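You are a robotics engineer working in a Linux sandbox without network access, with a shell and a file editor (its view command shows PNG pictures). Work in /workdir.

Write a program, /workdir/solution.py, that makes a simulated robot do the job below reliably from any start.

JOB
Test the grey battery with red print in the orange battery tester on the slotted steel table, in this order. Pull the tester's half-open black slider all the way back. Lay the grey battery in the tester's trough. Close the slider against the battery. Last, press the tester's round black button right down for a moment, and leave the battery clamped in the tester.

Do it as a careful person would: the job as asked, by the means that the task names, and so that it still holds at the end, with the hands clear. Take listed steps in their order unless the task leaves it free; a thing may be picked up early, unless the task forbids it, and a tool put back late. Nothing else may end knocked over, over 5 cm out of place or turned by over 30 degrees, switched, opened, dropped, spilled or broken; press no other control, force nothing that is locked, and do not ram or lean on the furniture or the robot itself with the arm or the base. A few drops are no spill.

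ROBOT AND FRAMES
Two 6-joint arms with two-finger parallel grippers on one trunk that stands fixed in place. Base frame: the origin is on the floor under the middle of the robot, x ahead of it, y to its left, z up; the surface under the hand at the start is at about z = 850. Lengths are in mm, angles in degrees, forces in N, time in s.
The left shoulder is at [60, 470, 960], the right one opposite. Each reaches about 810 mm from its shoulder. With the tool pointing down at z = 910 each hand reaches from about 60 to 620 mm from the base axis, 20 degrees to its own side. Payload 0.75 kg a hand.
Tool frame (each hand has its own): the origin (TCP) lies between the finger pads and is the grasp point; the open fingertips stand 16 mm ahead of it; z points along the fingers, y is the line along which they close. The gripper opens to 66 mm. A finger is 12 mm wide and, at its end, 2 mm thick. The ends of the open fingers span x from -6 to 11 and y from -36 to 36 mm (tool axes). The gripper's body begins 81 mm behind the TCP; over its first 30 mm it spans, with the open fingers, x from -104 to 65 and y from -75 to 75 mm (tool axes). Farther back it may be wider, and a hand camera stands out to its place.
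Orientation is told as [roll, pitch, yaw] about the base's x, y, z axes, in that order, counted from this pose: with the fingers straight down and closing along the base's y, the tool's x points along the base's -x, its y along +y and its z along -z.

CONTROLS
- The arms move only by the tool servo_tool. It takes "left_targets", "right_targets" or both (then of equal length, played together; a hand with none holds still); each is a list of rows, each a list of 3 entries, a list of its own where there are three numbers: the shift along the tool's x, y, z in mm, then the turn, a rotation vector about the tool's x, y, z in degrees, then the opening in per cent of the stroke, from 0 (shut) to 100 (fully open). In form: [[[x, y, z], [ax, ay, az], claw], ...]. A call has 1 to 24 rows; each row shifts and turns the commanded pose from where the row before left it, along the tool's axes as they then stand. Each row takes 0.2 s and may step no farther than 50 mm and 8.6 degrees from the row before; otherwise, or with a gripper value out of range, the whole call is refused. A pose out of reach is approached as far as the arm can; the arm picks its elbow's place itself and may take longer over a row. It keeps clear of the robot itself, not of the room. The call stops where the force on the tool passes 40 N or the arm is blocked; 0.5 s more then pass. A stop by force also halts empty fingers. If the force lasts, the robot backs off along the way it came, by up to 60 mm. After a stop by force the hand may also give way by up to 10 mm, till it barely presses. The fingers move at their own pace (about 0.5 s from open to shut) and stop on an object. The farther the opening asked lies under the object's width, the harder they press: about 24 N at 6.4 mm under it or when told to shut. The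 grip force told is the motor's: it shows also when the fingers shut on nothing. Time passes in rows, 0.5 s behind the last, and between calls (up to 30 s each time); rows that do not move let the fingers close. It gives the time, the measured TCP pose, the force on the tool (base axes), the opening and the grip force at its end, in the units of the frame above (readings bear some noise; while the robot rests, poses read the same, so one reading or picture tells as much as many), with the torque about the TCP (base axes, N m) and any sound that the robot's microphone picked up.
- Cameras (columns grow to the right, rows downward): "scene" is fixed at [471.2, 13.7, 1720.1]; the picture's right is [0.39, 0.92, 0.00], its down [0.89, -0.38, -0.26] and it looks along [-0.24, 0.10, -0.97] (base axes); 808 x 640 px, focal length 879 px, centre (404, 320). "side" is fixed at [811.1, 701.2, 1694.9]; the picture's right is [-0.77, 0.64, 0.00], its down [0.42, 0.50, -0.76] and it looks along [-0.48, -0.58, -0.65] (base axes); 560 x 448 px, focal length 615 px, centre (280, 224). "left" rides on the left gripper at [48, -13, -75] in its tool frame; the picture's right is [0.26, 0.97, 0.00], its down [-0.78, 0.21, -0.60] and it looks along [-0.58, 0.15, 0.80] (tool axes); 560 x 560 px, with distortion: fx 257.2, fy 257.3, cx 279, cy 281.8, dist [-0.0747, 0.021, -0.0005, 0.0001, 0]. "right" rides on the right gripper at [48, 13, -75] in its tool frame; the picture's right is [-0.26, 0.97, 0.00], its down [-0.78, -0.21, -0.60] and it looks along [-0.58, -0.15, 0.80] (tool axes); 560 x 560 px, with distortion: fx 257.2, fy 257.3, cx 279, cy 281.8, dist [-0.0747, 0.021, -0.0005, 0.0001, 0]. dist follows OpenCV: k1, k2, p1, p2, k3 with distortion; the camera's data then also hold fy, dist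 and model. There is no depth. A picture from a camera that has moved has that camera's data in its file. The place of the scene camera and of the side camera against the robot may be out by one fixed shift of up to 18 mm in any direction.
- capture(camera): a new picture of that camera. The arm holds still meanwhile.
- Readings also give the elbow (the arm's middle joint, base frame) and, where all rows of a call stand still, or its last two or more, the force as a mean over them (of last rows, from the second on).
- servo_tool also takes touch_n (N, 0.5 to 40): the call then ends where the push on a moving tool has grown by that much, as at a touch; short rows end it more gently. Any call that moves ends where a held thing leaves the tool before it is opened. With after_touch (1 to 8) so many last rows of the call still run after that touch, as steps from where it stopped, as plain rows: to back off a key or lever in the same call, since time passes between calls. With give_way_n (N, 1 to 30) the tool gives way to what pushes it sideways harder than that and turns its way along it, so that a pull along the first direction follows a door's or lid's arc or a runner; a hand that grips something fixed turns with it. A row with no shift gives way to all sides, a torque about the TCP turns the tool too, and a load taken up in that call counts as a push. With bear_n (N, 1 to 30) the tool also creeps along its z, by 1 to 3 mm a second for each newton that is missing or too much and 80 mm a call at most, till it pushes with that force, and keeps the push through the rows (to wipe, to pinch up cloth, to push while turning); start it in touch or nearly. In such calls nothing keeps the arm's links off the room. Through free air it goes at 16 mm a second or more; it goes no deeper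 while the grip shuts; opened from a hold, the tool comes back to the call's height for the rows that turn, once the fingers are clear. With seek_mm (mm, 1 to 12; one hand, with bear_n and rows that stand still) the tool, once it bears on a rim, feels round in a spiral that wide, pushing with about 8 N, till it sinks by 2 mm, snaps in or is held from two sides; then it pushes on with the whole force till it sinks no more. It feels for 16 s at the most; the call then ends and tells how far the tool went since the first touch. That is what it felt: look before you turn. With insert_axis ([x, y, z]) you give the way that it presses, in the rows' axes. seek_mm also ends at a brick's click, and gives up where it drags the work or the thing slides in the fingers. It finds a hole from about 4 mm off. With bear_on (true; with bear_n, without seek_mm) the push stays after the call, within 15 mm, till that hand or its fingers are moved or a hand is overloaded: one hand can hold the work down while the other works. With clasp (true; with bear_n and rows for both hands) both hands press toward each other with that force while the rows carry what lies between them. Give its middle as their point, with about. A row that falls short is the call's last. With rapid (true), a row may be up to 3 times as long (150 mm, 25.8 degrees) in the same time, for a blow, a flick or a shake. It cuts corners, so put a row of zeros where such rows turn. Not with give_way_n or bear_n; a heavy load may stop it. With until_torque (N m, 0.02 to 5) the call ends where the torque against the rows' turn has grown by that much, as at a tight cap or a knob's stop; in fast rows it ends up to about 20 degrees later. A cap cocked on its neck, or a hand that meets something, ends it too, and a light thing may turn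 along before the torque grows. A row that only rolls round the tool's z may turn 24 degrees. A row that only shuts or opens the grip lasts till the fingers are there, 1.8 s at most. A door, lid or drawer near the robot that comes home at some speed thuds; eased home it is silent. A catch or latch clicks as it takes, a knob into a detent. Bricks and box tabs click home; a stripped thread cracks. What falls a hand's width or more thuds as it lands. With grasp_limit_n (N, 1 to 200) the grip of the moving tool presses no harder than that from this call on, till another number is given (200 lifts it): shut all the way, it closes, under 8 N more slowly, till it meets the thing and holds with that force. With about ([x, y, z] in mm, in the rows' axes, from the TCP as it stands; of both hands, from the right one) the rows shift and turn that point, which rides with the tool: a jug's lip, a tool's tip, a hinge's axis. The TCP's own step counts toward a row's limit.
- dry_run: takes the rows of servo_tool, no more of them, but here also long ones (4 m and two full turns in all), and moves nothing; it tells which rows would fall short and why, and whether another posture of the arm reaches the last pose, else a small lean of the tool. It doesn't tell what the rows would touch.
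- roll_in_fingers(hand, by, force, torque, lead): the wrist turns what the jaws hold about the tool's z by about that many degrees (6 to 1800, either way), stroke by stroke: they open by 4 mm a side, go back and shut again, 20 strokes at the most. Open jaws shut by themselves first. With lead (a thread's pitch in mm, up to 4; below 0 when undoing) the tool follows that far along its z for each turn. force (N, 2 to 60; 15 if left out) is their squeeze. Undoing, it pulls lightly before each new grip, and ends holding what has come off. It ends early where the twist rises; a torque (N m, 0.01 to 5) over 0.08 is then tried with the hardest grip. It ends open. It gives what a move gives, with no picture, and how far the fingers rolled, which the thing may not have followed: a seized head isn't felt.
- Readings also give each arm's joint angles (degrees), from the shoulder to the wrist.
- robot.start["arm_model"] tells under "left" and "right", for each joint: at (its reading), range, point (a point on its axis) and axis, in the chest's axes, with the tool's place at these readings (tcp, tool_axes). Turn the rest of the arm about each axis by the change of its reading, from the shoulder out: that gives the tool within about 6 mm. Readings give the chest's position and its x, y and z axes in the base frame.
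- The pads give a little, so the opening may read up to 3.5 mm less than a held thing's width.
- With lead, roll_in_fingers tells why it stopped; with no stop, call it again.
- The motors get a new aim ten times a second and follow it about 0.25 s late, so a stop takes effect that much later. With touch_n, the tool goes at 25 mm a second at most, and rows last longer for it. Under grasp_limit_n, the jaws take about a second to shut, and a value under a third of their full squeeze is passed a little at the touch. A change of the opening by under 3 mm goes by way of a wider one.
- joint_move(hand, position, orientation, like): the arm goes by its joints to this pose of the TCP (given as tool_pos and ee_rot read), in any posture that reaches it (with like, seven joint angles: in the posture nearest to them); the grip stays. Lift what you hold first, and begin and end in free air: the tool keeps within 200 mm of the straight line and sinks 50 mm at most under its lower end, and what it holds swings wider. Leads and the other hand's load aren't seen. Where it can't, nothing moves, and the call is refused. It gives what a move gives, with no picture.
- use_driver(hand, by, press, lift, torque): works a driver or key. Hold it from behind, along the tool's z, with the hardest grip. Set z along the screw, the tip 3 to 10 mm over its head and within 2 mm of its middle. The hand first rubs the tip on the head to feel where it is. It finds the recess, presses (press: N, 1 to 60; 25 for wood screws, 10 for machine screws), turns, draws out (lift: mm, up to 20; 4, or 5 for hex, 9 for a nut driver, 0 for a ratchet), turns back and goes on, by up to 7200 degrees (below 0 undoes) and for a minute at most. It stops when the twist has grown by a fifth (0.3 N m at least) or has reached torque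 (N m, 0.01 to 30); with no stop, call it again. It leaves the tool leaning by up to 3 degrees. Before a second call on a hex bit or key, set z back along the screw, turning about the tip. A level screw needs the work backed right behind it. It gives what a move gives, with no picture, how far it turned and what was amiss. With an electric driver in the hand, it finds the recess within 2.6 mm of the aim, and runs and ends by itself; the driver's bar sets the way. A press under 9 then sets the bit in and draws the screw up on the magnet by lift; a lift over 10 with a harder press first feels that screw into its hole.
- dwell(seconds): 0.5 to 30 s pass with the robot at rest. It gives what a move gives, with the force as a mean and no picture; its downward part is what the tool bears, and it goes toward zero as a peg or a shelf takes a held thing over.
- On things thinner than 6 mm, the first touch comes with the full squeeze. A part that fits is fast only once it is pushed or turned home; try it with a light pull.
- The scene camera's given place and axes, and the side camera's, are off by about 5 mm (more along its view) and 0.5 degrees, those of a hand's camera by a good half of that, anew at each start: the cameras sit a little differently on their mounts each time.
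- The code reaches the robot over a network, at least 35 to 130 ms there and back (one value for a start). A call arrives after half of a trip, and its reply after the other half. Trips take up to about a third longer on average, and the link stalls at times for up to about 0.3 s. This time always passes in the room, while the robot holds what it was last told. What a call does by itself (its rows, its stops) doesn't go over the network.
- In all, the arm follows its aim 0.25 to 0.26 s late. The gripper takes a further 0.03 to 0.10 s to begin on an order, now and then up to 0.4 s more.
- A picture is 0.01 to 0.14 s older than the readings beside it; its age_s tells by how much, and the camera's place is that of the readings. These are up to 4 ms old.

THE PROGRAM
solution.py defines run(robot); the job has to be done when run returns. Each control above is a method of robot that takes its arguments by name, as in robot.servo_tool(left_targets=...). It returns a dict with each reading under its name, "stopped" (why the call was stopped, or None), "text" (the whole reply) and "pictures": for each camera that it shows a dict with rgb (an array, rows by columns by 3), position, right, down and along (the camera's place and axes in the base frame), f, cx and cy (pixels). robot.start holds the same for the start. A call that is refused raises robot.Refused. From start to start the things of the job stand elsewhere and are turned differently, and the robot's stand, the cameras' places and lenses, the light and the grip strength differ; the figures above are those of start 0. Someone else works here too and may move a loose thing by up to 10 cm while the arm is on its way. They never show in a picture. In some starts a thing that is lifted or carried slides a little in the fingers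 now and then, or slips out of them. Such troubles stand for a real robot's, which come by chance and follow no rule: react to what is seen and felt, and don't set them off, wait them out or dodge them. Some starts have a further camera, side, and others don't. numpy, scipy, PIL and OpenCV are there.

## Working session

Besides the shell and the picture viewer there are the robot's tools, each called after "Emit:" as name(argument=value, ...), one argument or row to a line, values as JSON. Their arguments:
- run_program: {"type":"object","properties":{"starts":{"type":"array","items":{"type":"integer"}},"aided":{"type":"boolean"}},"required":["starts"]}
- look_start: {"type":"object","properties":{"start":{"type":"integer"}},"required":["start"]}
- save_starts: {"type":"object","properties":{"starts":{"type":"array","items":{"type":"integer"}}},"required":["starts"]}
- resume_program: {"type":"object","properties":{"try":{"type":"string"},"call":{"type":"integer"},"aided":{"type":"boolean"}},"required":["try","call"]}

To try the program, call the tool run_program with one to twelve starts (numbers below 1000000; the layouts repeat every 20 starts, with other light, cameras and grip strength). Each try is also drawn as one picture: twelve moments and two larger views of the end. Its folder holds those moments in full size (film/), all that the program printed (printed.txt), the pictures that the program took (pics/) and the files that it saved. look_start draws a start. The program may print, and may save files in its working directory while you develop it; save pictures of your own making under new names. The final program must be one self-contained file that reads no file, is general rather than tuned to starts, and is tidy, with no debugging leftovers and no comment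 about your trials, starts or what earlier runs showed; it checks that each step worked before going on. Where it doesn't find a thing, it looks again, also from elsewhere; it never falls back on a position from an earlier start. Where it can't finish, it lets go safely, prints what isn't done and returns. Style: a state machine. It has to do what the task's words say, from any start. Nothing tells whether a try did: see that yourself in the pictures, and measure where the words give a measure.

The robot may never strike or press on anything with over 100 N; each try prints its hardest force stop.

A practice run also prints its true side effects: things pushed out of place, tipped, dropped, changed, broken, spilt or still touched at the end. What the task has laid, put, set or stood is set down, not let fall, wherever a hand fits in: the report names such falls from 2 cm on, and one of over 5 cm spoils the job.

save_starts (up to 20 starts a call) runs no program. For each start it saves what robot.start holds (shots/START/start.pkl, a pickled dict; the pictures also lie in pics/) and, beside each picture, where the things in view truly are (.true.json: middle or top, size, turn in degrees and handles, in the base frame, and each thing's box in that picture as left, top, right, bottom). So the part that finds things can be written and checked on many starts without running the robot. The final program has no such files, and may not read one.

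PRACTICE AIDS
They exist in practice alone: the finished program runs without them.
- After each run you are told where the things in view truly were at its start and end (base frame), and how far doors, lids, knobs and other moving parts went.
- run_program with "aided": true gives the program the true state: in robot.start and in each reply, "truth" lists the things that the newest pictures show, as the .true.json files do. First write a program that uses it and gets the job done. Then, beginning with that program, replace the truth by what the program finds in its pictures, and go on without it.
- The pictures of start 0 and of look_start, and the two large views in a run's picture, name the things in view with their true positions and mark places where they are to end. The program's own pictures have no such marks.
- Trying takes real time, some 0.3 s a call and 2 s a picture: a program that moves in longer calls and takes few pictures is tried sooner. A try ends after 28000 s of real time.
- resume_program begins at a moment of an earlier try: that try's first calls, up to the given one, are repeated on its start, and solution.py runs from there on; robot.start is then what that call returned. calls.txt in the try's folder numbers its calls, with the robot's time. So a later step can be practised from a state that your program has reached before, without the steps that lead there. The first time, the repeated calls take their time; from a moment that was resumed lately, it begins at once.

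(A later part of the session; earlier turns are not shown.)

```bash
cd /workdir; mkdir -p v; cat > mont.py <<'E'
import pickle,json,glob,cv2,numpy as np
def crop(i,cam,name,half=70,scale=3):
    s=pickle.load(open(f'shots/{i}/start.pkl','rb'))
    im=s['pictures'][cam]['rgb']
    for t in json.load(open(f'shots/{i}/pics/000_{cam}.true.json'))['things']:
        if t['name']==name and 'box' in t:
            b=t['box'];cx=(b[0]+b[2])//2;cy=(b[1]+b[3])//2
            p=cv2.copyMakeBorder(im,half,half,half,half,cv2.BORDER_CONSTANT)
            return cv2.resize(p[cy:cy+2*half,cx:cx+2*half],None,fx=scale,fy=scale,interpolation=cv2.INTER_CUBIC)
    return np.zeros((2*half*scale,2*half*scale,3),np.uint8)
def grid(ims,n):
    while len(ims)%n: ims.append(ims[0]*0)
    return np.vstack([np.hstack(ims[i:i+n]) for i in range(0,len(ims),n)])
if __name__=='__main__':
    ims=[crop(0,c,'battery tester',85,4) for c in ['scene','left','right','side']]
    cv2.imwrite('v/t0.png',grid(ims,2)[...,::-1])
    ims=[cv2.resize(pickle.load(open(f'shots/{i}/start.pkl','rb'))['pictures']['scene']['rgb'],None,fx=.5,fy=.5,interpolation=cv2.INTER_AREA) for i in range(20)]
    cv2.imwrite('v/scenes.png',grid(ims,5)[...,::-1])
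    ims=[cv2.resize(pickle.load(open(f'shots/{i}/start.pkl','rb'))['pictures']['left']['rgb'],None,fx=.7,fy=.7,interpolation=cv2.INTER_AREA) for i in range(20)]
    cv2.imwrite('v/lefts.png',grid(ims,5)[...,::-1])
E
python3 mont.py
```

```text
(no output)
```

View /workdir/v/t0.png

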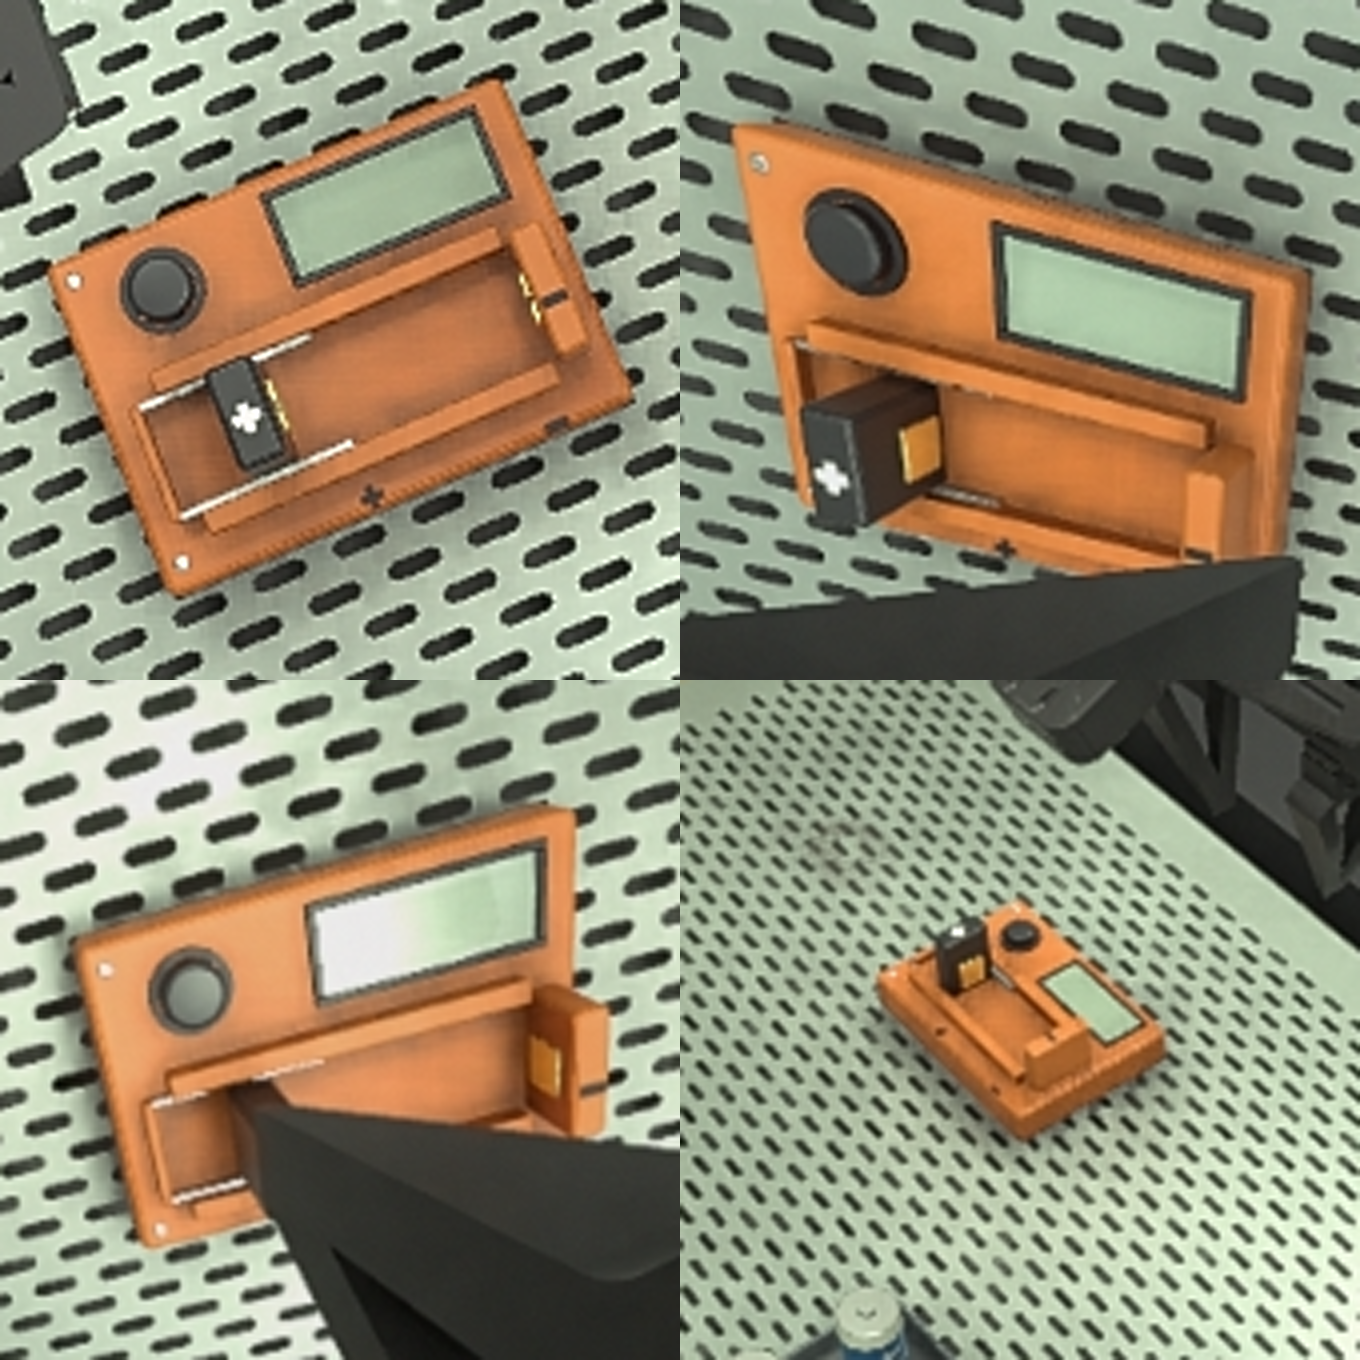

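View /workdir/v/scenes.png

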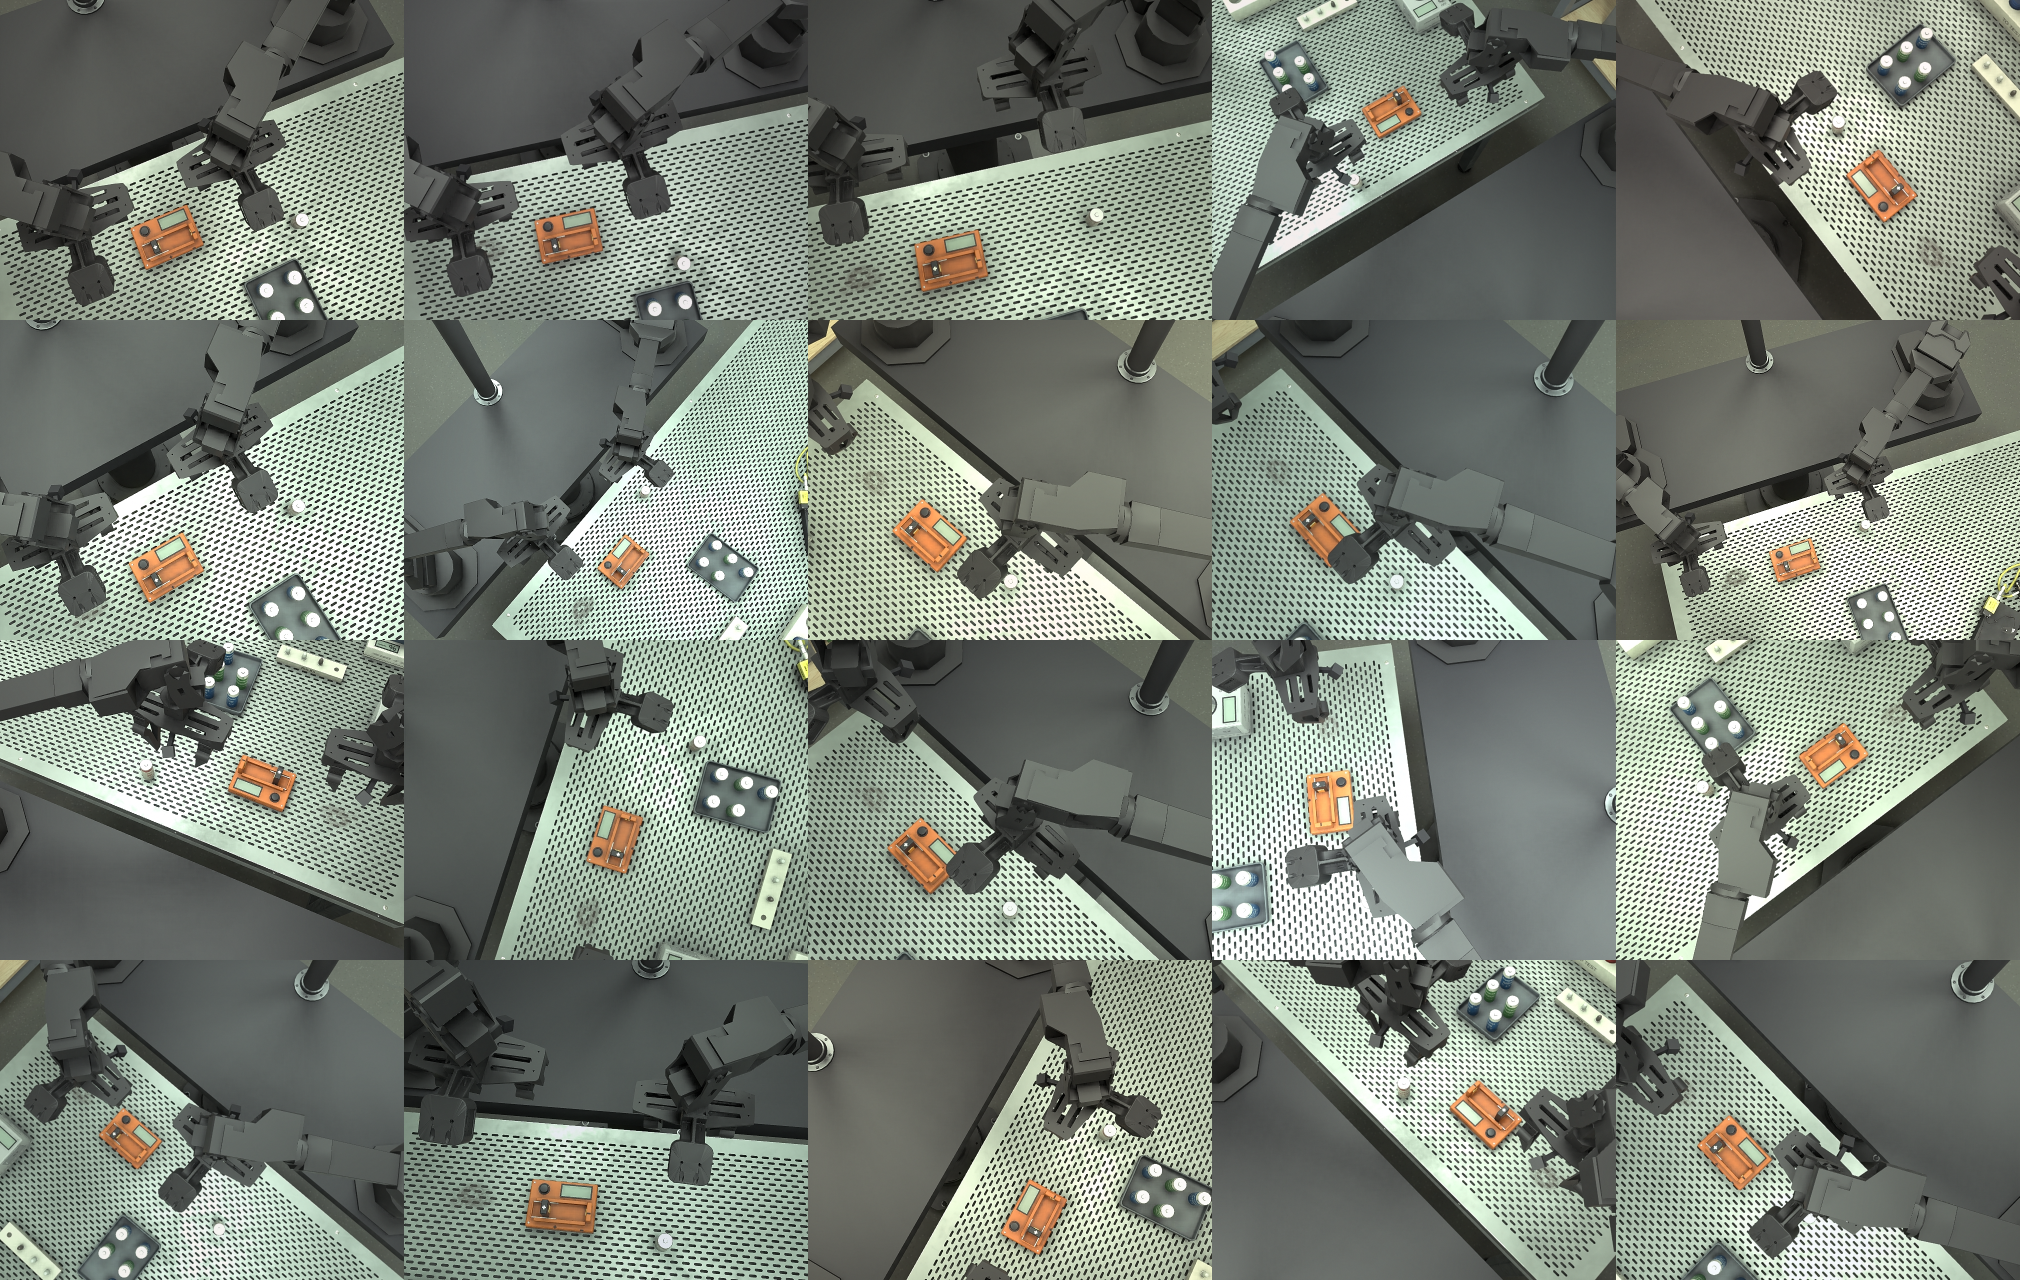

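View /workdir/v/lefts.png

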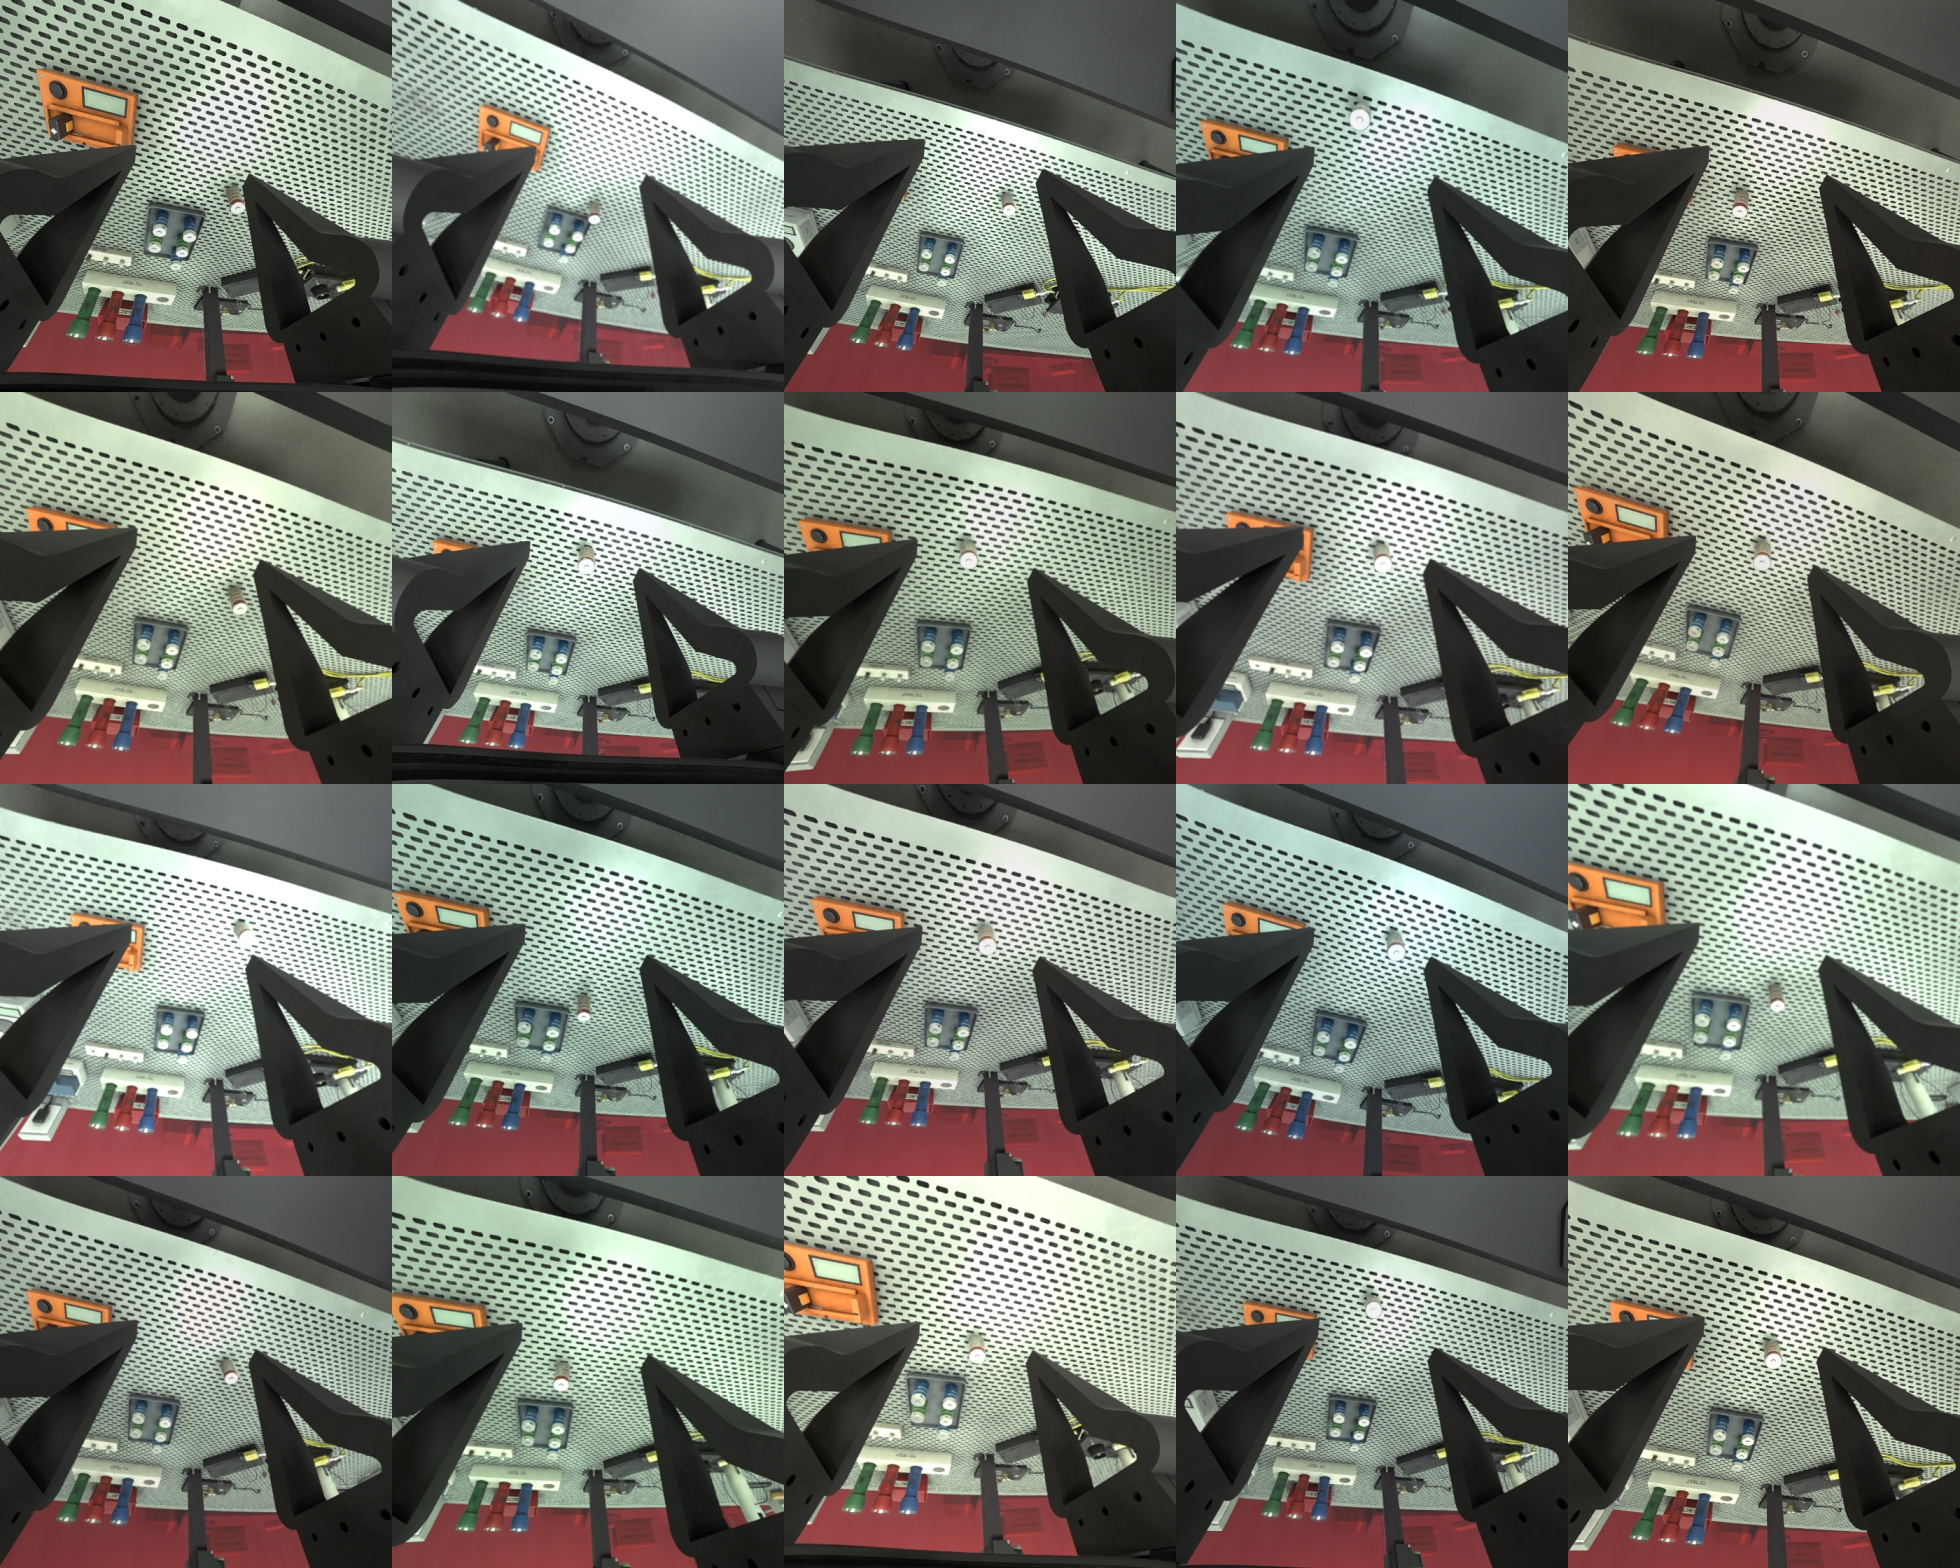

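```bash
cd /workdir; cat > lib0.py <<'E'
import numpy as np, cv2, pickle, time, os
from scipy.spatial.transform import Rotation as Rot
R0=np.diag([-1.,1,-1])
def rpy2R(r): return Rot.from_euler('xyz',r,degrees=True).as_matrix()@R0
def R2rpy(R): return Rot.from_matrix(R@R0).as_euler('xyz',degrees=True)
def rv(v): return Rot.from_rotvec(v).as_matrix()
def lg(R): return Rot.from_matrix(R).as_rotvec()
def toolR(az,tilt,roll=0):
    """fingers lean by tilt towards azimuth az; tool -x points towards az at roll 0"""
    return Rot.from_euler('ZY',[az,-tilt],degrees=True).as_matrix()@R0@rv([0,0,np.radians(roll)])
class Kin:
    def __init__(s,start,h):
        m=start['arm_model'][h]; k=[0,1,3,4,5,6]
        C=np.array(start['chest axes']).T; c=np.array(start['chest position'])
        s.q0=np.array(m['at'])[k]; s.lim=np.array(m['range'])[k]
        s.pt=np.array(m['point'])[k]@C.T+c; s.ax=np.array(m['axis'])[k]@C.T
        s.ax/=np.linalg.norm(s.ax,axis=1)[:,None]
        s.p0=C@m['tcp']+c; s.R0=C@np.array(m['tool_axes']).T
    def fk(s,q):
        R=np.eye(3);t=np.zeros(3);A=[];P=[]
        for i in range(6):
            A.append(R@s.ax[i]);P.append(R@s.pt[i]+t)
            Ri=cv2.Rodrigues(s.ax[i]*np.radians(q[i]-s.q0[i]))[0]
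            t=t+R@(s.pt[i]-Ri@s.pt[i]);R=R@Ri
        p=R@s.p0+t;A=np.array(A);P=np.array(P)
        return p,R@s.R0,np.vstack([np.cross(A,p-P).T,A.T*200])
    def ik(s,p,R,q):
        q=np.array(q,float)
        for i in range(40):
            pp,RR,J=s.fk(q);e=np.r_[p-pp,200*cv2.Rodrigues(R@RR.T)[0].ravel()]
            if np.linalg.norm(e)<.3: return q,True
            d=np.degrees(np.linalg.solve(J.T@J+25*np.eye(6),J.T@e));q=q+d*min(1,20/abs(d).max())
        return q,False
LOG=[]
class H:
    def __init__(s,robot,h):
        s.r=robot;s.h=h;s.last=robot.start;s.p,s.R=s.meas();s.g=100;s.kin=Kin(robot.start,h)
    def meas(s): return np.array(s.last[s.h+'_tool_pos']),rpy2R(s.last[s.h+'_ee_rot'])
    def go(s,p=None,R=None,g=None,step=30,ang=7,hold=0,tag='',**kw):
        p=s.p if p is None else np.array(p,float);R=s.R if R is None else R
        if g is not None:s.g=g
        w=lg(s.R.T@R);n=max(1,int(np.ceil(max(np.linalg.norm(p-s.p)/step,np.degrees(np.linalg.norm(w))/ang))))
        rows=[];d=(p-s.p)/n;Rc=s.R
        for i in range(n):
            rows.append([(Rc.T@d).tolist(),np.degrees(w/n).tolist(),s.g]);Rc=Rc@rv(w/n)
        rows+=[[[0,0,0],[0,0,0],s.g]]*hold
        for i in range(0,len(rows),24):
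            s.last=s.r.servo_tool(**{s.h+'_targets':rows[i:i+24]},**kw)
            if s.last['stopped']:break
        s.p,s.R=p,R
        pm,Rm=s.meas();L=s.last
        print(tag,s.h,'t',L['time_s'],'cmd',np.round(p,1),'err',np.round(pm-p,1),np.round(np.degrees(lg(Rm@R.T)),1),'F',L[s.h+'_force'],'w',L[s.h+'_gripper_width'],L[s.h+'_grasp_force'],'q',L[s.h+'_joint angles'],L['stopped'],list(L.get('pictures',{})))
        LOG.append(dict(tag=tag,h=s.h,p=p,R=R,rep=L))
        return L
    def cap(s,cam=None,tag=''):
        L=s.r.capture(camera=cam or s.h);LOG.append(dict(tag=tag,h=s.h,cam=cam or s.h,rep=L));return L
def truth(L,name):
    t=L['truth'];t=t['things'] if isinstance(t,dict) else t
    return [a for a in t if a['name']==name][0]
def dump(): pickle.dump(LOG,open('log.pkl','wb'))
E
cat > e1.py <<'E'
def run(robot):
    print(os.getcwd(),os.listdir('.'),[a for a in dir(robot) if a[0]!='_'])
    T=np.array(truth(robot.start,'battery tester')['centre'])
    r=H(robot,'right');l=H(robot,'left')
    L=l.go([250,330,1080],tag='park');print(L['text']);print(L.keys())
    l.go(hold=2)
    L=r.cap('scene');print(L['text'][:300],L.keys())
    for az,tilt,roll,off in [(0,0,0,(30,0,90)),(0,0,0,(30,0,60)),(45,10,0,(30,30,70)),(90,20,0,(0,40,70)),(0,0,0,(30,0,90)),(45,20,90,(0,-30,80)),(-90,-20,0,(12,-30,80)),(-90,-35,0,(12,-30,80)),(-90,-35,0,(12,13,60))]:
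        R=toolR(az,tilt,roll)
        r.go(T+off,R,tag=str((az,tilt,roll,off)),hold=1);r.cap()
    r.cap('scene');r.cap('side')
    r.go(g=0,hold=3);r.cap()
    for i in range(6): r.go(r.p+[1,0,0],tag='x+1')
    for i in range(6): r.go(r.p+[-1,0,0],tag='x-1')
    for i in range(6): r.go(r.p+[0,0,1],tag='z+1')
    for i in range(6): r.go(r.p+[0,0,-1],tag='z-1')
    dump()
E
cat lib0.py e1.py > solution.py
python3 - <<'E'
exec(open('/workdir/lib0.py').read())
s=pickle.load(open('/workdir/shots/0/start.pkl','rb'));k=Kin(s,'right');q=k.q0;T=np.array([380,-30,874])
for az,tilt,roll,off in [(0,0,0,(30,0,90)),(0,0,0,(30,0,60)),(45,10,0,(30,30,70)),(90,20,0,(0,40,70)),(0,0,0,(30,0,90)),(45,20,90,(0,-30,80)),(-90,-20,0,(12,-30,80)),(-90,-35,0,(12,-30,80)),(-90,-35,0,(12,13,60))]:
    R=toolR(az,tilt,roll);q,ok=k.ik(T+off,R,q);print(np.round(q),ok,np.round(R[:,2],2),np.round(R[:,0],2))
E
```

```text
[ 52.  50.  30.   0. 101.  51.] True [ 0.  0. -1.] [-1.  0.  0.]
[52. 48. 39.  0. 93. 51.] True [ 0.  0. -1.] [-1.  0.  0.]
[54. 44. 44. -2. 82.  9.] True [ 0.12  0.12 -0.98] [-0.7  -0.7  -0.17]
[ 52.  36.  61.  13.  68. -41.] True [ 0.    0.34 -0.94] [-0.   -0.94 -0.34]
[ 52.  50.  30.   0. 101.  51.] True [ 0.  0. -1.] [-1.  0.  0.]
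[53. 21. 84. -3. 55. 99.] True [ 0.24  0.24 -0.94] [-0.71  0.71 -0.  ]
[ 46.  26.  77.  15.  64. 131.] True [-0.    0.34 -0.94] [-0.    0.94  0.34]
[ 42.  21.  89.  34.  50. 114.] True [-0.    0.57 -0.82] [-0.    0.82  0.57]
[ 46.  28.  82.  32.  49. 118.] True [-0.    0.57 -0.82] [-0.    0.82  0.57]
```

Emit:
run_program(
  starts=[0],
  aided=true,
)

```text
start 0: the program ran to its end; ended at 42 s after 49 calls; force stops 0; side effects: none; picture: runs/002_start0/film.png
truly, at the start (base frame, mm): tester contact slider middle [392.0, -55.0, 890.0], slid to 13.0 (shut 0.0, open 30.0); zinc carbon battery middle [454.0, 218.0, 875.0], turned -7.0 degrees; battery tester trough top [392.0, -17.0, 872.0], turned -90.0 degrees; battery test button middle [354.0, -65.0, 876.0], slid to -0.0 (shut 0.0, open 3.0); battery tester middle [380.0, -30.0, 874.0], turned -90.0 degrees; alkaline battery middle [543.0, 101.0, 879.0], turned -115.0 degrees; alkaline battery middle [543.0, 158.0, 879.0], turned -140.0 degrees; light meter switch middle [556.0, -282.0, 923.0], turned to -18.0 degrees (shut -18.0, open 18.0); rechargeable battery middle [595.0, 99.0, 879.0], turned -65.0 degrees; rechargeable battery middle [595.0, 156.0, 879.0], turned -90.0 degrees; battery tray middle [595.0, 130.0, 858.0], turned -88.0 degrees; light meter middle [595.0, -250.0, 878.0], turned -90.0 degrees; alkaline battery middle [647.0, 154.0, 879.0], turned -40.0 degrees; torch bulb middle [715.0, 30.0, 869.0], turned -90.0 degrees; blackened torch bulb middle [715.0, -50.0, 869.0], turned -90.0 degrees; torch bulb middle [715.0, -10.0, 869.0], turned -90.0 degrees
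truly, at the end (base frame, mm): tester contact slider middle [392.0, -55.0, 890.0], slid to 13.0 (shut 0.0, open 30.0); zinc carbon battery middle [454.0, 218.0, 875.0], turned -7.0 degrees; battery tester trough top [392.0, -17.0, 872.0], turned -90.0 degrees; battery test button middle [354.0, -65.0, 876.0], slid to -0.0 (shut 0.0, open 3.0); battery tester middle [380.0, -30.0, 874.0], turned -90.0 degrees; alkaline battery middle [543.0, 101.0, 879.0], turned -115.0 degrees; alkaline battery middle [543.0, 158.0, 879.0], turned -140.0 degrees; rechargeable battery middle [595.0, 99.0, 879.0], turned -65.0 degrees; battery tray middle [595.0, 130.0, 858.0], turned -88.0 degrees; rechargeable battery middle [595.0, 156.0, 879.0], turned -90.0 degrees; light meter switch middle [556.0, -282.0, 923.0], turned to -18.0 degrees (shut -18.0, open 18.0); light meter middle [595.0, -250.0, 878.0], turned -90.0 degrees; alkaline battery middle [647.0, 154.0, 879.0], turned -40.0 degrees; torch bulb middle [715.0, -10.0, 869.0], turned -90.0 degrees; blackened torch bulb middle [715.0, -50.0, 869.0], turned -90.0 degrees; bulb rack middle [715.0, -30.0, 858.0], turned -90.0 degrees
truly, parts that move: tester contact slider slides from 0 (shut) to 30 (open) mm: 13 at the start, 13 to 13 on the way, 13 at the end; battery test button slides from 0 (shut) to 3 (open) mm: -0 at the start, -0 to -0 on the way, -0 at the end; light meter switch turns from -18 (shut) to 18 (open) degrees: -18 at the start, -18 to -18 on the way, -18 at the end
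34.] err [0.6 0.6 4.2] [ 0.2 -0.1 -0.1] F [2.9, 2.3, 3.3] w 0.2 18.9 q [45.3, 27.7, 0.0, 81.0, 32.3, 49.3, 118.6] None []
x-1 right t 31.8 cmd [394. -17. 934.] err [1.5 0.6 3.9] [0.2 0.  0. ] F [6.6, 4.9, 3.2] w 0.2 19.4 q [45.3, 27.7, 0.0, 81.1, 32.3, 49.3, 118.6] None []
x-1 right t 32.6 cmd [393. -17. 934.] err [1.5 0.6 2.8] [ 0.1 -0.  -0.1] F [7.9, 5.4, 4.5] w 0.2 18.9 q [45.3, 27.8, 0.0, 81.2, 32.3, 49.2, 118.6] None []
x-1 right t 33.3 cmd [392. -17. 934.] err [ 1.5 -0.6 -0.2] [-0.1  0.2 -0.1] F [8.9, 7.4, 3.3] w 0.2 18.7 q [45.4, 27.8, 0.0, 81.7, 32.3, 49.0, 118.6] None []
z+1 right t 34.1 cmd [392. -17. 935.] err [ 1.4 -0.7 -1.5] [-0.2  0.2 -0.1] F [3.4, 1.9, 0.0] w 0.2 19.5 q [45.4, 27.8, 0.0, 81.7, 32.3, 49.0, 118.6] None []
z+1 right t 34.9 cmd [392. -17. 936.] err [ 1.3 -0.7 -2.6] [-0.2  0.2 -0.1] F [-3.9, -4.1, -1.2] w 0.2 18.8 q [45.4, 27.8, 0.0, 81.7, 32.3, 49.0, 118.7] None []
z+1 right t 35.6 cmd [392. -17. 937.] err [ 1.  -0.4 -3.4] [-0.2  0.2 -0.1] F [3.7, 2.8, -1.2] w 0.2 19.3 q [45.4, 27.8, 0.0, 81.7, 32.2, 49.0, 118.7] None []
z+1 right t 36.4 cmd [392. -17. 938.] err [ 0.6 -0.9 -4.7] [-0.4  0.4 -0.1] F [-1.8, -2.1, -3.1] w 0.2 18.6 q [45.4, 27.7, 0.0, 81.7, 32.1, 49.2, 118.9] None []
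z+1 right t 37.1 cmd [392. -17. 939.] err [ 0.3 -1.1 -5.5] [-0.5  0.5 -0.1] F [-3.6, -4.7, -4.5] w 0.2 19.0 q [45.5, 27.7, 0.0, 81.7, 32.0, 49.3, 119.1] None []
z+1 right t 37.9 cmd [392. -17. 940.] err [-0.2 -1.3 -6.5] [-0.6  0.6 -0. ] F [-5.4, -5.1, -5.3] w 0.2 19.0 q [45.5, 27.7, 0.0, 81.7, 32.0, 49.5, 119.1] None []
z-1 right t 38.7 cmd [392. -17. 939.] err [-0.1 -1.2 -5.2] [-0.5  0.5 -0.1] F [-2.8, -2.0, -3.5] w 0.2 19.1 q [45.5, 27.7, 0.0, 81.6, 32.0, 49.5, 119.1] None []
z-1 right t 39.4 cmd [392. -17. 938.] err [-0.1 -1.2 -4.2] [-0.5  0.5  0. ] F [7.5, 7.8, 2.6] w 0.2 17.9 q [45.5, 27.7, 0.0, 81.6, 32.0, 49.5, 119.0] None []
z-1 right t 40.2 cmd [392. -17. 937.] err [ 0.1 -1.1 -3.1] [-0.5  0.4 -0. ] F [3.6, 3.3, 1.3] w 0.2 18.1 q [45.5, 27.7, 0.0, 81.7, 32.0, 49.4, 119.0] None []
z-1 right t 40.9 cmd [392. -17. 936.] err [ 0.  -1.1 -2.2] [-0.5  0.4 -0. ] F [3.5, 2.7, 1.1] w 0.2 18.7 q [45.5, 27.7, 0.0, 81.7, 32.0, 49.4, 119.0] None []
z-1 right t 41.7 cmd [392. -17. 935.] err [ 0.5 -0.5 -0.7] [-0.3  0.2 -0. ] F [4.5, 3.7, 2.7] w 0.2 18.4 q [45.5, 27.7, 0.0, 81.7, 32.1, 49.2, 118.8] None []
z-1 right t 42.5 cmd [392. -17. 934.] err [ 0.5 -0.5  0.3] [-0.3  0.2  0.1] F [1.1, -0.2, 2.1] w 0.2 18.6 q [45.5, 27.7, 0.0, 81.7, 32.1, 49.2, 118.8] None []
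```

```bash
cd /workdir; ls runs/002_start0 runs/002_start0/*/ | head -70; head -c 7500 runs/002_start0/printed.txt; head -5 runs/002_start0/calls.txt
```

```text
runs/002_start0:
calls.txt
film
film.png
log.pkl
pics
printed.txt
solution.py

runs/002_start0/film/:
00_0s.png
01_4s.png
02_9s.png
03_9s.png
04_15s.png
05_21s.png
06_22s.png
07_27s.png
08_33s.png
09_33s.png
10_38s.png
11_42s.png

runs/002_start0/pics/:
000_left.json
000_left.png
000_right.json
000_right.png
000_scene.json
000_scene.png
000_side.json
000_side.png
003_scene.json
003_scene.png
005_right.json
005_right.png
007_right.json
007_right.png
010_right.json
010_right.png
012_right.json
012_right.png
015_right.json
015_right.png
017_right.json
017_right.png
019_right.json
019_right.png
022_right.json
022_right.png
024_right.json
024_right.png
025_scene.json
025_scene.png
026_side.json
026_side.png
028_right.json
028_right.png
/workdir/runs/002_start0 ['.link', 'solution.py', 'printed.txt', 'pics'] ['Refused', 'start']
park left t 2.5 cmd [ 250.  330. 1080.] err [ 2.3 -2.6 -2.5] [-0.3  0.   0. ] F [9.5, -8.3, 5.4] w 66.1 0.0 q [36.6, -22.1, 0.0, 108.8, 0.0, 94.0, 36.4] None []
time_s: 2.5
left_tool_pos: [252.3, 327.4, 1077.5]
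left_ee_rot: [0.4, 0.5, -0.1]
left_force: [9.5, -8.3, 5.4]
left_wrist_torque: [-0.18, -0.29, 0.05]
left_gripper_width: 66.1
left_grasp_force: 0.0
left_joint angles: [36.6, -22.1, 0.0, 108.8, 0.0, 94.0, 36.4]
left_elbow: [16.8, 503.5, 1259.7]
right_tool_pos: [334.2, -117.5, 1051.0]
right_ee_rot: [-0.7, 0.2, 0.1]
right_force: [-4.2, -6.7, -4.7]
right_wrist_torque: [0.34, -0.17, 0.05]
right_gripper_width: 66.0
right_grasp_force: 0.2
right_joint angles: [52.2, 18.2, 0.0, 67.2, -0.2, 95.4, 52.1]
right_elbow: [153.3, -353.9, 1225.3]
left joints allow a turn about the tool's z of: [210.0, -140.0]
chest position: [-0.0, 0.0, 960.0]
chest axes: [[1.0, 0.0, 0.0], [0.0, 1.0, 0.0], [0.0, 0.0, 1.0]]
dict_keys(['stopped', 'text', 'time_s', 'left_tool_pos', 'left_ee_rot', 'left_force', 'left_wrist_torque', 'left_gripper_width', 'left_grasp_force', 'left_joint angles', 'left_elbow', 'right_tool_pos', 'right_ee_rot', 'right_force', 'right_wrist_torque', 'right_gripper_width', 'right_grasp_force', 'right_joint angles', 'right_elbow', "left joints allow a turn about the tool's z of", 'chest position', 'chest axes', 'truth', 'pictures'])
 left t 3.6 cmd [ 250.  330. 1080.] err [ 1.4 -1.5 -2.6] [-0.2  0.1  0. ] F [9.1, -8.6, 6.0] w 66.1 0.0 q [36.5, -22.3, 0.0, 109.1, 0.0, 94.0, 36.4] None []
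taken dict_keys(['stopped', 'text', 'taken', 'truth', 'pictures'])
(0, 0, 0, (30, 0, 90)) right t 5.5 cmd [410. -30. 964.] err [-0.9  1.8  6. ] [ 0.2 -0.2  0.1] F [-20.7, -24.4, -8.7] w 66.0 0.0 q [51.7, 50.4, 0.0, 27.1, 0.0, 102.2, 51.6] None []
(0, 0, 0, (30, 0, 60)) right t 6.6 cmd [410. -30. 934.] err [ 0.   1.7 -8.4] [-1.   0.7  0.1] F [18.5, 24.0, 5.7] w 66.0 0.0 q [51.6, 50.2, 0.0, 36.2, 0.0, 94.9, 51.5] None []
(45, 10, 0, (30, 30, 70)) right t 8.8 cmd [410.   0. 944.] err [  2.   -1.7 -18.2] [-1.8  1.1 -0.3] F [20.5, 27.1, 3.7] w 66.0 0.1 q [53.6, 46.5, 0.0, 43.5, -1.7, 82.3, 8.9] None []
(90, 20, 0, (0, 40, 70)) right t 11.0 cmd [380.  10. 944.] err [  0.2   0.3 -17.9] [-1.7  0.9  0.2] F [16.8, 23.7, 1.4] w 66.0 0.2 q [52.3, 38.0, 0.0, 60.5, 12.7, 68.0, -41.3] None []
(0, 0, 0, (30, 0, 90)) right t 14.6 cmd [410. -30. 964.] err [-1.1  1.4  3.9] [ 0.4 -0.2  0.3] F [-21.7, -25.3, -9.9] w 66.0 0.0 q [51.7, 49.4, 0.0, 29.6, 0.1, 100.6, 51.4] None []
(45, 20, 90, (0, -30, 80)) right t 17.1 cmd [380. -60. 954.] err [  1.9   0.3 -12.5] [-1.1  1.2  0. ] F [14.5, 17.1, 1.2] w 66.0 0.1 q [52.8, 22.7, 0.0, 83.4, -2.7, 55.7, 98.9] None []
(-90, -20, 0, (12, -30, 80)) right t 19.5 cmd [392. -60. 954.] err [-1.4 -0.3  5.2] [ 0.4 -0.3  0.3] F [-8.3, -6.7, -0.2] w 66.0 0.0 q [45.9, 24.8, 0.0, 76.9, 15.5, 64.0, 130.3] None []
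(-90, -35, 0, (12, -30, 80)) right t 20.9 cmd [392. -60. 954.] err [ -0.8   1.5 -12.8] [-1.1  1.2  0.1] F [15.4, 14.8, -0.7] w 66.0 0.1 q [41.9, 22.4, 0.0, 88.6, 33.5, 50.7, 114.7] None []
(-90, -35, 0, (12, 13, 60)) right t 22.1 cmd [392. -17. 934.] err [-2.5 -0.9  3. ] [-0.1  0.1 -0. ] F [-12.8, -13.8, 0.1] w 66.0 0.0 q [45.7, 26.9, 0.0, 82.5, 32.2, 48.8, 118.9] None []
 right t 24.1 cmd [392. -17. 934.] err [-2.2  0.4  2.3] [0.1 0.  0.1] F [-12.4, -13.8, -0.1] w 0.2 18.7 q [45.7, 27.2, 0.0, 82.3, 32.3, 48.7, 118.6] None []
x+1 right t 25.0 cmd [393. -17. 934.] err [-3.1  0.6  2.3] [0.1 0.  0.1] F [-12.9, -13.3, -0.8] w 0.2 18.8 q [45.7, 27.2, 0.0, 82.2, 32.3, 48.7, 118.6] None []
x+1 right t 25.7 cmd [394. -17. 934.] err [-3.3  1.   3.4] [ 0.2 -0.1  0. ] F [-15.3, -14.0, -2.5] w 0.2 19.0 q [45.7, 27.2, 0.0, 82.0, 32.3, 48.8, 118.6] None []
x+1 right t 26.5 cmd [395. -17. 934.] err [-3.4  0.4  3.4] [ 0.2 -0.1 -0.1] F [-14.7, -13.7, -2.2] w 0.2 19.1 q [45.6, 27.2, 0.0, 82.0, 32.3, 48.8, 118.6] None []
x+1 right t 27.3 cmd [396. -17. 934.] err [-3.4  1.   3.6] [ 0.2 -0.1 -0.1] F [-13.1, -13.2, -1.1] w 0.2 18.7 q [45.5, 27.4, 0.0, 81.7, 32.3, 48.9, 118.6] None []
x+1 right t 28.1 cmd [397. -17. 934.] err [-3.5  0.4  3.9] [ 0.2 -0.1 -0.1] F [-15.3, -13.2, -2.0] w 0.2 19.1 q [45.4, 27.5, 0.0, 81.6, 32.3, 49.0, 118.6] None []
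x+1 right t 28.8 cmd [398. -17. 934.] err [-2.5  0.6  4.3] [ 0.2 -0.1 -0.1] F [-15.1, -13.4, -1.8] w 0.2 18.7 q [45.3, 27.7, 0.0, 81.1, 32.3, 49.3, 118.6] None []
x-1 right t 29.6 cmd [397. -17. 934.] err [-1.4  0.7  4.4] [ 0.2 -0.1 -0.1] F [-6.3, -5.2, 0.7] w 0.2 18.8 q [45.3, 27.7, 0.0, 81.0, 32.3, 49.3, 118.6] None []
x-1 right t 30.3 cmd [396. -17. 934.] err [-0.4  0.7  4.3] [ 0.2 -0.1 -0.1] F [-5.0, -4.8, 0.0] w 0.2 18.8 q [45.3, 27.7, 0.0, 81.0, 32.3, 49.3, 118.6] None []
x-1 right t 31.1 cmd [395. -17. 934.] err [0.6 0.6 4.2] [ 0.2 -0.1 -0.1] F [2.9, 2.3, 3.3] w 0.2 18.9 q [45.3, 27.7, 0.0, 81.0, 32.3, 49.3, 118.6] None []
x-1 right t 31.8 cmd [394. -17. 934.] err [1.5 0.6 3.9] [0.2 0.  0. ] F [6.6, 4.9, 3.2] w 0.2 19.4 q [45.3, 27.7, 0.0, 81.1, 32.3, 49.3, 118.6] None []
x-1 right t 32.6 cmd [393. -17. 934.] err [1.5 0.6 2.8] [ 0.1 -0.  -0.1] F [7.9, 5.4, 4.5] w 0.2 18.9 q [45.3, 27.8, 0.0, 81.2, 32.3, 49.2, 118.6] None []
x-1 right t 33.3 cmd [392. -17. 934.] err [ 1.5 -0.6 -0.2] [-0.1  0.2 -0.1] F [8.9, 7.4, 3.3] w 0.2 18.7 q [45.4, 27.8, 0.0, 81.7, 32.3, 49.0, 118.6] None []
z+1 right t 34.1 cmd [392. -17. 935.] err [ 1.4 -0.7 -1.5] [-0.2  0.2 -0.1] F [3.4, 1.9, 0.0] w 0.2 19.5 q [45.4, 27.8, 0.0, 81.7, 32.3, 49.0, 118.6] None []
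z+1 right t 34.9 cmd [392. -17. 936.] err [ 1.3 -0.7 -2.6] [-0.2  0.2 -0.1] F [-3.9, -4.1, -1.2] w 0.2 18.8 q [45.4, 27.8, 0.0, 81.7, 32.3, 49.0, 118.7] None []
z+1 right t 35.6 cmd [392. -17. 937.] err [ 1.  -0.4 -3.4] [-0.2  0.2 -0.1] F [3.7, 2.8, -1.2] w 0.2 19.3 q [45.4, 27.8, 0.0, 81.7, 32.2, 49.0, 118.7] None []
z+1 right t 36.4 cmd [392. -17. 938.] err [ 0.6 -0.9 -4.7] [-0.4  0.4 -0.1] F [-1.8, -2.1, -3.1] w 0.2 18.6 q [45.4, 27.7, 0.0, 81.7, 32.1, 49.2, 118.9] None []
z+1 right t 37.1 cmd [392. -17. 939.] err [ 0.3 -1.1 -5.5] [-0.5  0.5 -0.1] F [-3.6, -4.7, -4.5] w 0.2 19.0 q [45.5, 27.7, 0.0, 81.7, 32.0, 49.3, 119.1] None []
z+1 right t 37.9 cmd [392. -17. 940.] err [-0.2 -1.3 -6.5] [-0.6  0.6 -0. ] F [-5.4, -5.1, -5.3] w 0.2 19.0 q [45.5, 27.7, 0.0, 81.7, 32.0, 49.5, 119.1] None []
z-1 right t 38.7 cmd [392. -17. 939.] err [-0.1 -1.2 -5.2] [-0.5  0.5 -0.1] F [-2.8, -2.0, -3.5] w 0.2 19.1 q [45.5, 27.7, 0.0, 81.6, 32.0, 49.5, 119.1] None []
z-1 right t 39.4 cmd [392. -17. 938.] err [-0.1 -1.2 -4.2] [-0.5  0.5  0. ] F [7.5, 7.8, 2.6] w 0.2 17.9 q [45.5, 27.7, 0.0, 81.6, 32.0, 49.5, 119.0] None []
z-1 right t 40.2 cmd [392. -17. 937.] err [ 0.1 -1.1 -3.1] [-0.5  0.4 -0. ] F [3.6, 3.3, 1.3] w 0.2 18.1 q [45.5, 27.7, 0.0, 81.7, 32.0, 49.4, 119.0] None []
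z-1 right t 40.9 cmd [392. -17. 936.] err [ 0.  -1.1 -2.2] [-0.5  0.4 -0. ] F [3.5, 2.7, 1.1] w 0.2 18.7 q [45.5, 27.7, 0.0, 81.7, 32.0, 49.4, 119.0] None []
z-1 right t 41.7 cmd [392. -17. 935.] err [ 0.5 -0.5 -0.7] [-0.3  0.2 -0. ] F [4.5, 3.7, 2.7] w 0.2 18.4 q [45.5, 27.7, 0.0, 81.7, 32.1, 49.2, 118.8] None []
z-1 right t 42.5 cmd [392. -17. 934.] err [ 0.5 -0.5  0.3] [-0.3  0.2  0.1] F [1.1, -0.2, 2.1] w 0.2 18.6 q [45.5, 27.7, 0.0, 81.7, 32.1, 49.2, 118.8] None []
1 2.5 s servo_tool
2 3.6 s servo_tool
3 3.7 s capture
4 5.5 s servo_tool
5 5.6 s capture
```

```bash
cd /workdir; python3 - <<'E'
from mont import *
import glob
f=sorted(glob.glob('runs/002_start0/pics/0*_right.png'))[1:]
print(f)
cv2.imwrite('v/a.png',grid([cv2.imread(a) for a in f if '017' not in a][:9],3))
E
```

```text
['runs/002_start0/pics/005_right.png', 'runs/002_start0/pics/007_right.png', 'runs/002_start0/pics/010_right.png', 'runs/002_start0/pics/012_right.png', 'runs/002_start0/pics/015_right.png', 'runs/002_start0/pics/017_right.png', 'runs/002_start0/pics/019_right.png', 'runs/002_start0/pics/022_right.png', 'runs/002_start0/pics/024_right.png', 'runs/002_start0/pics/028_right.png']
```

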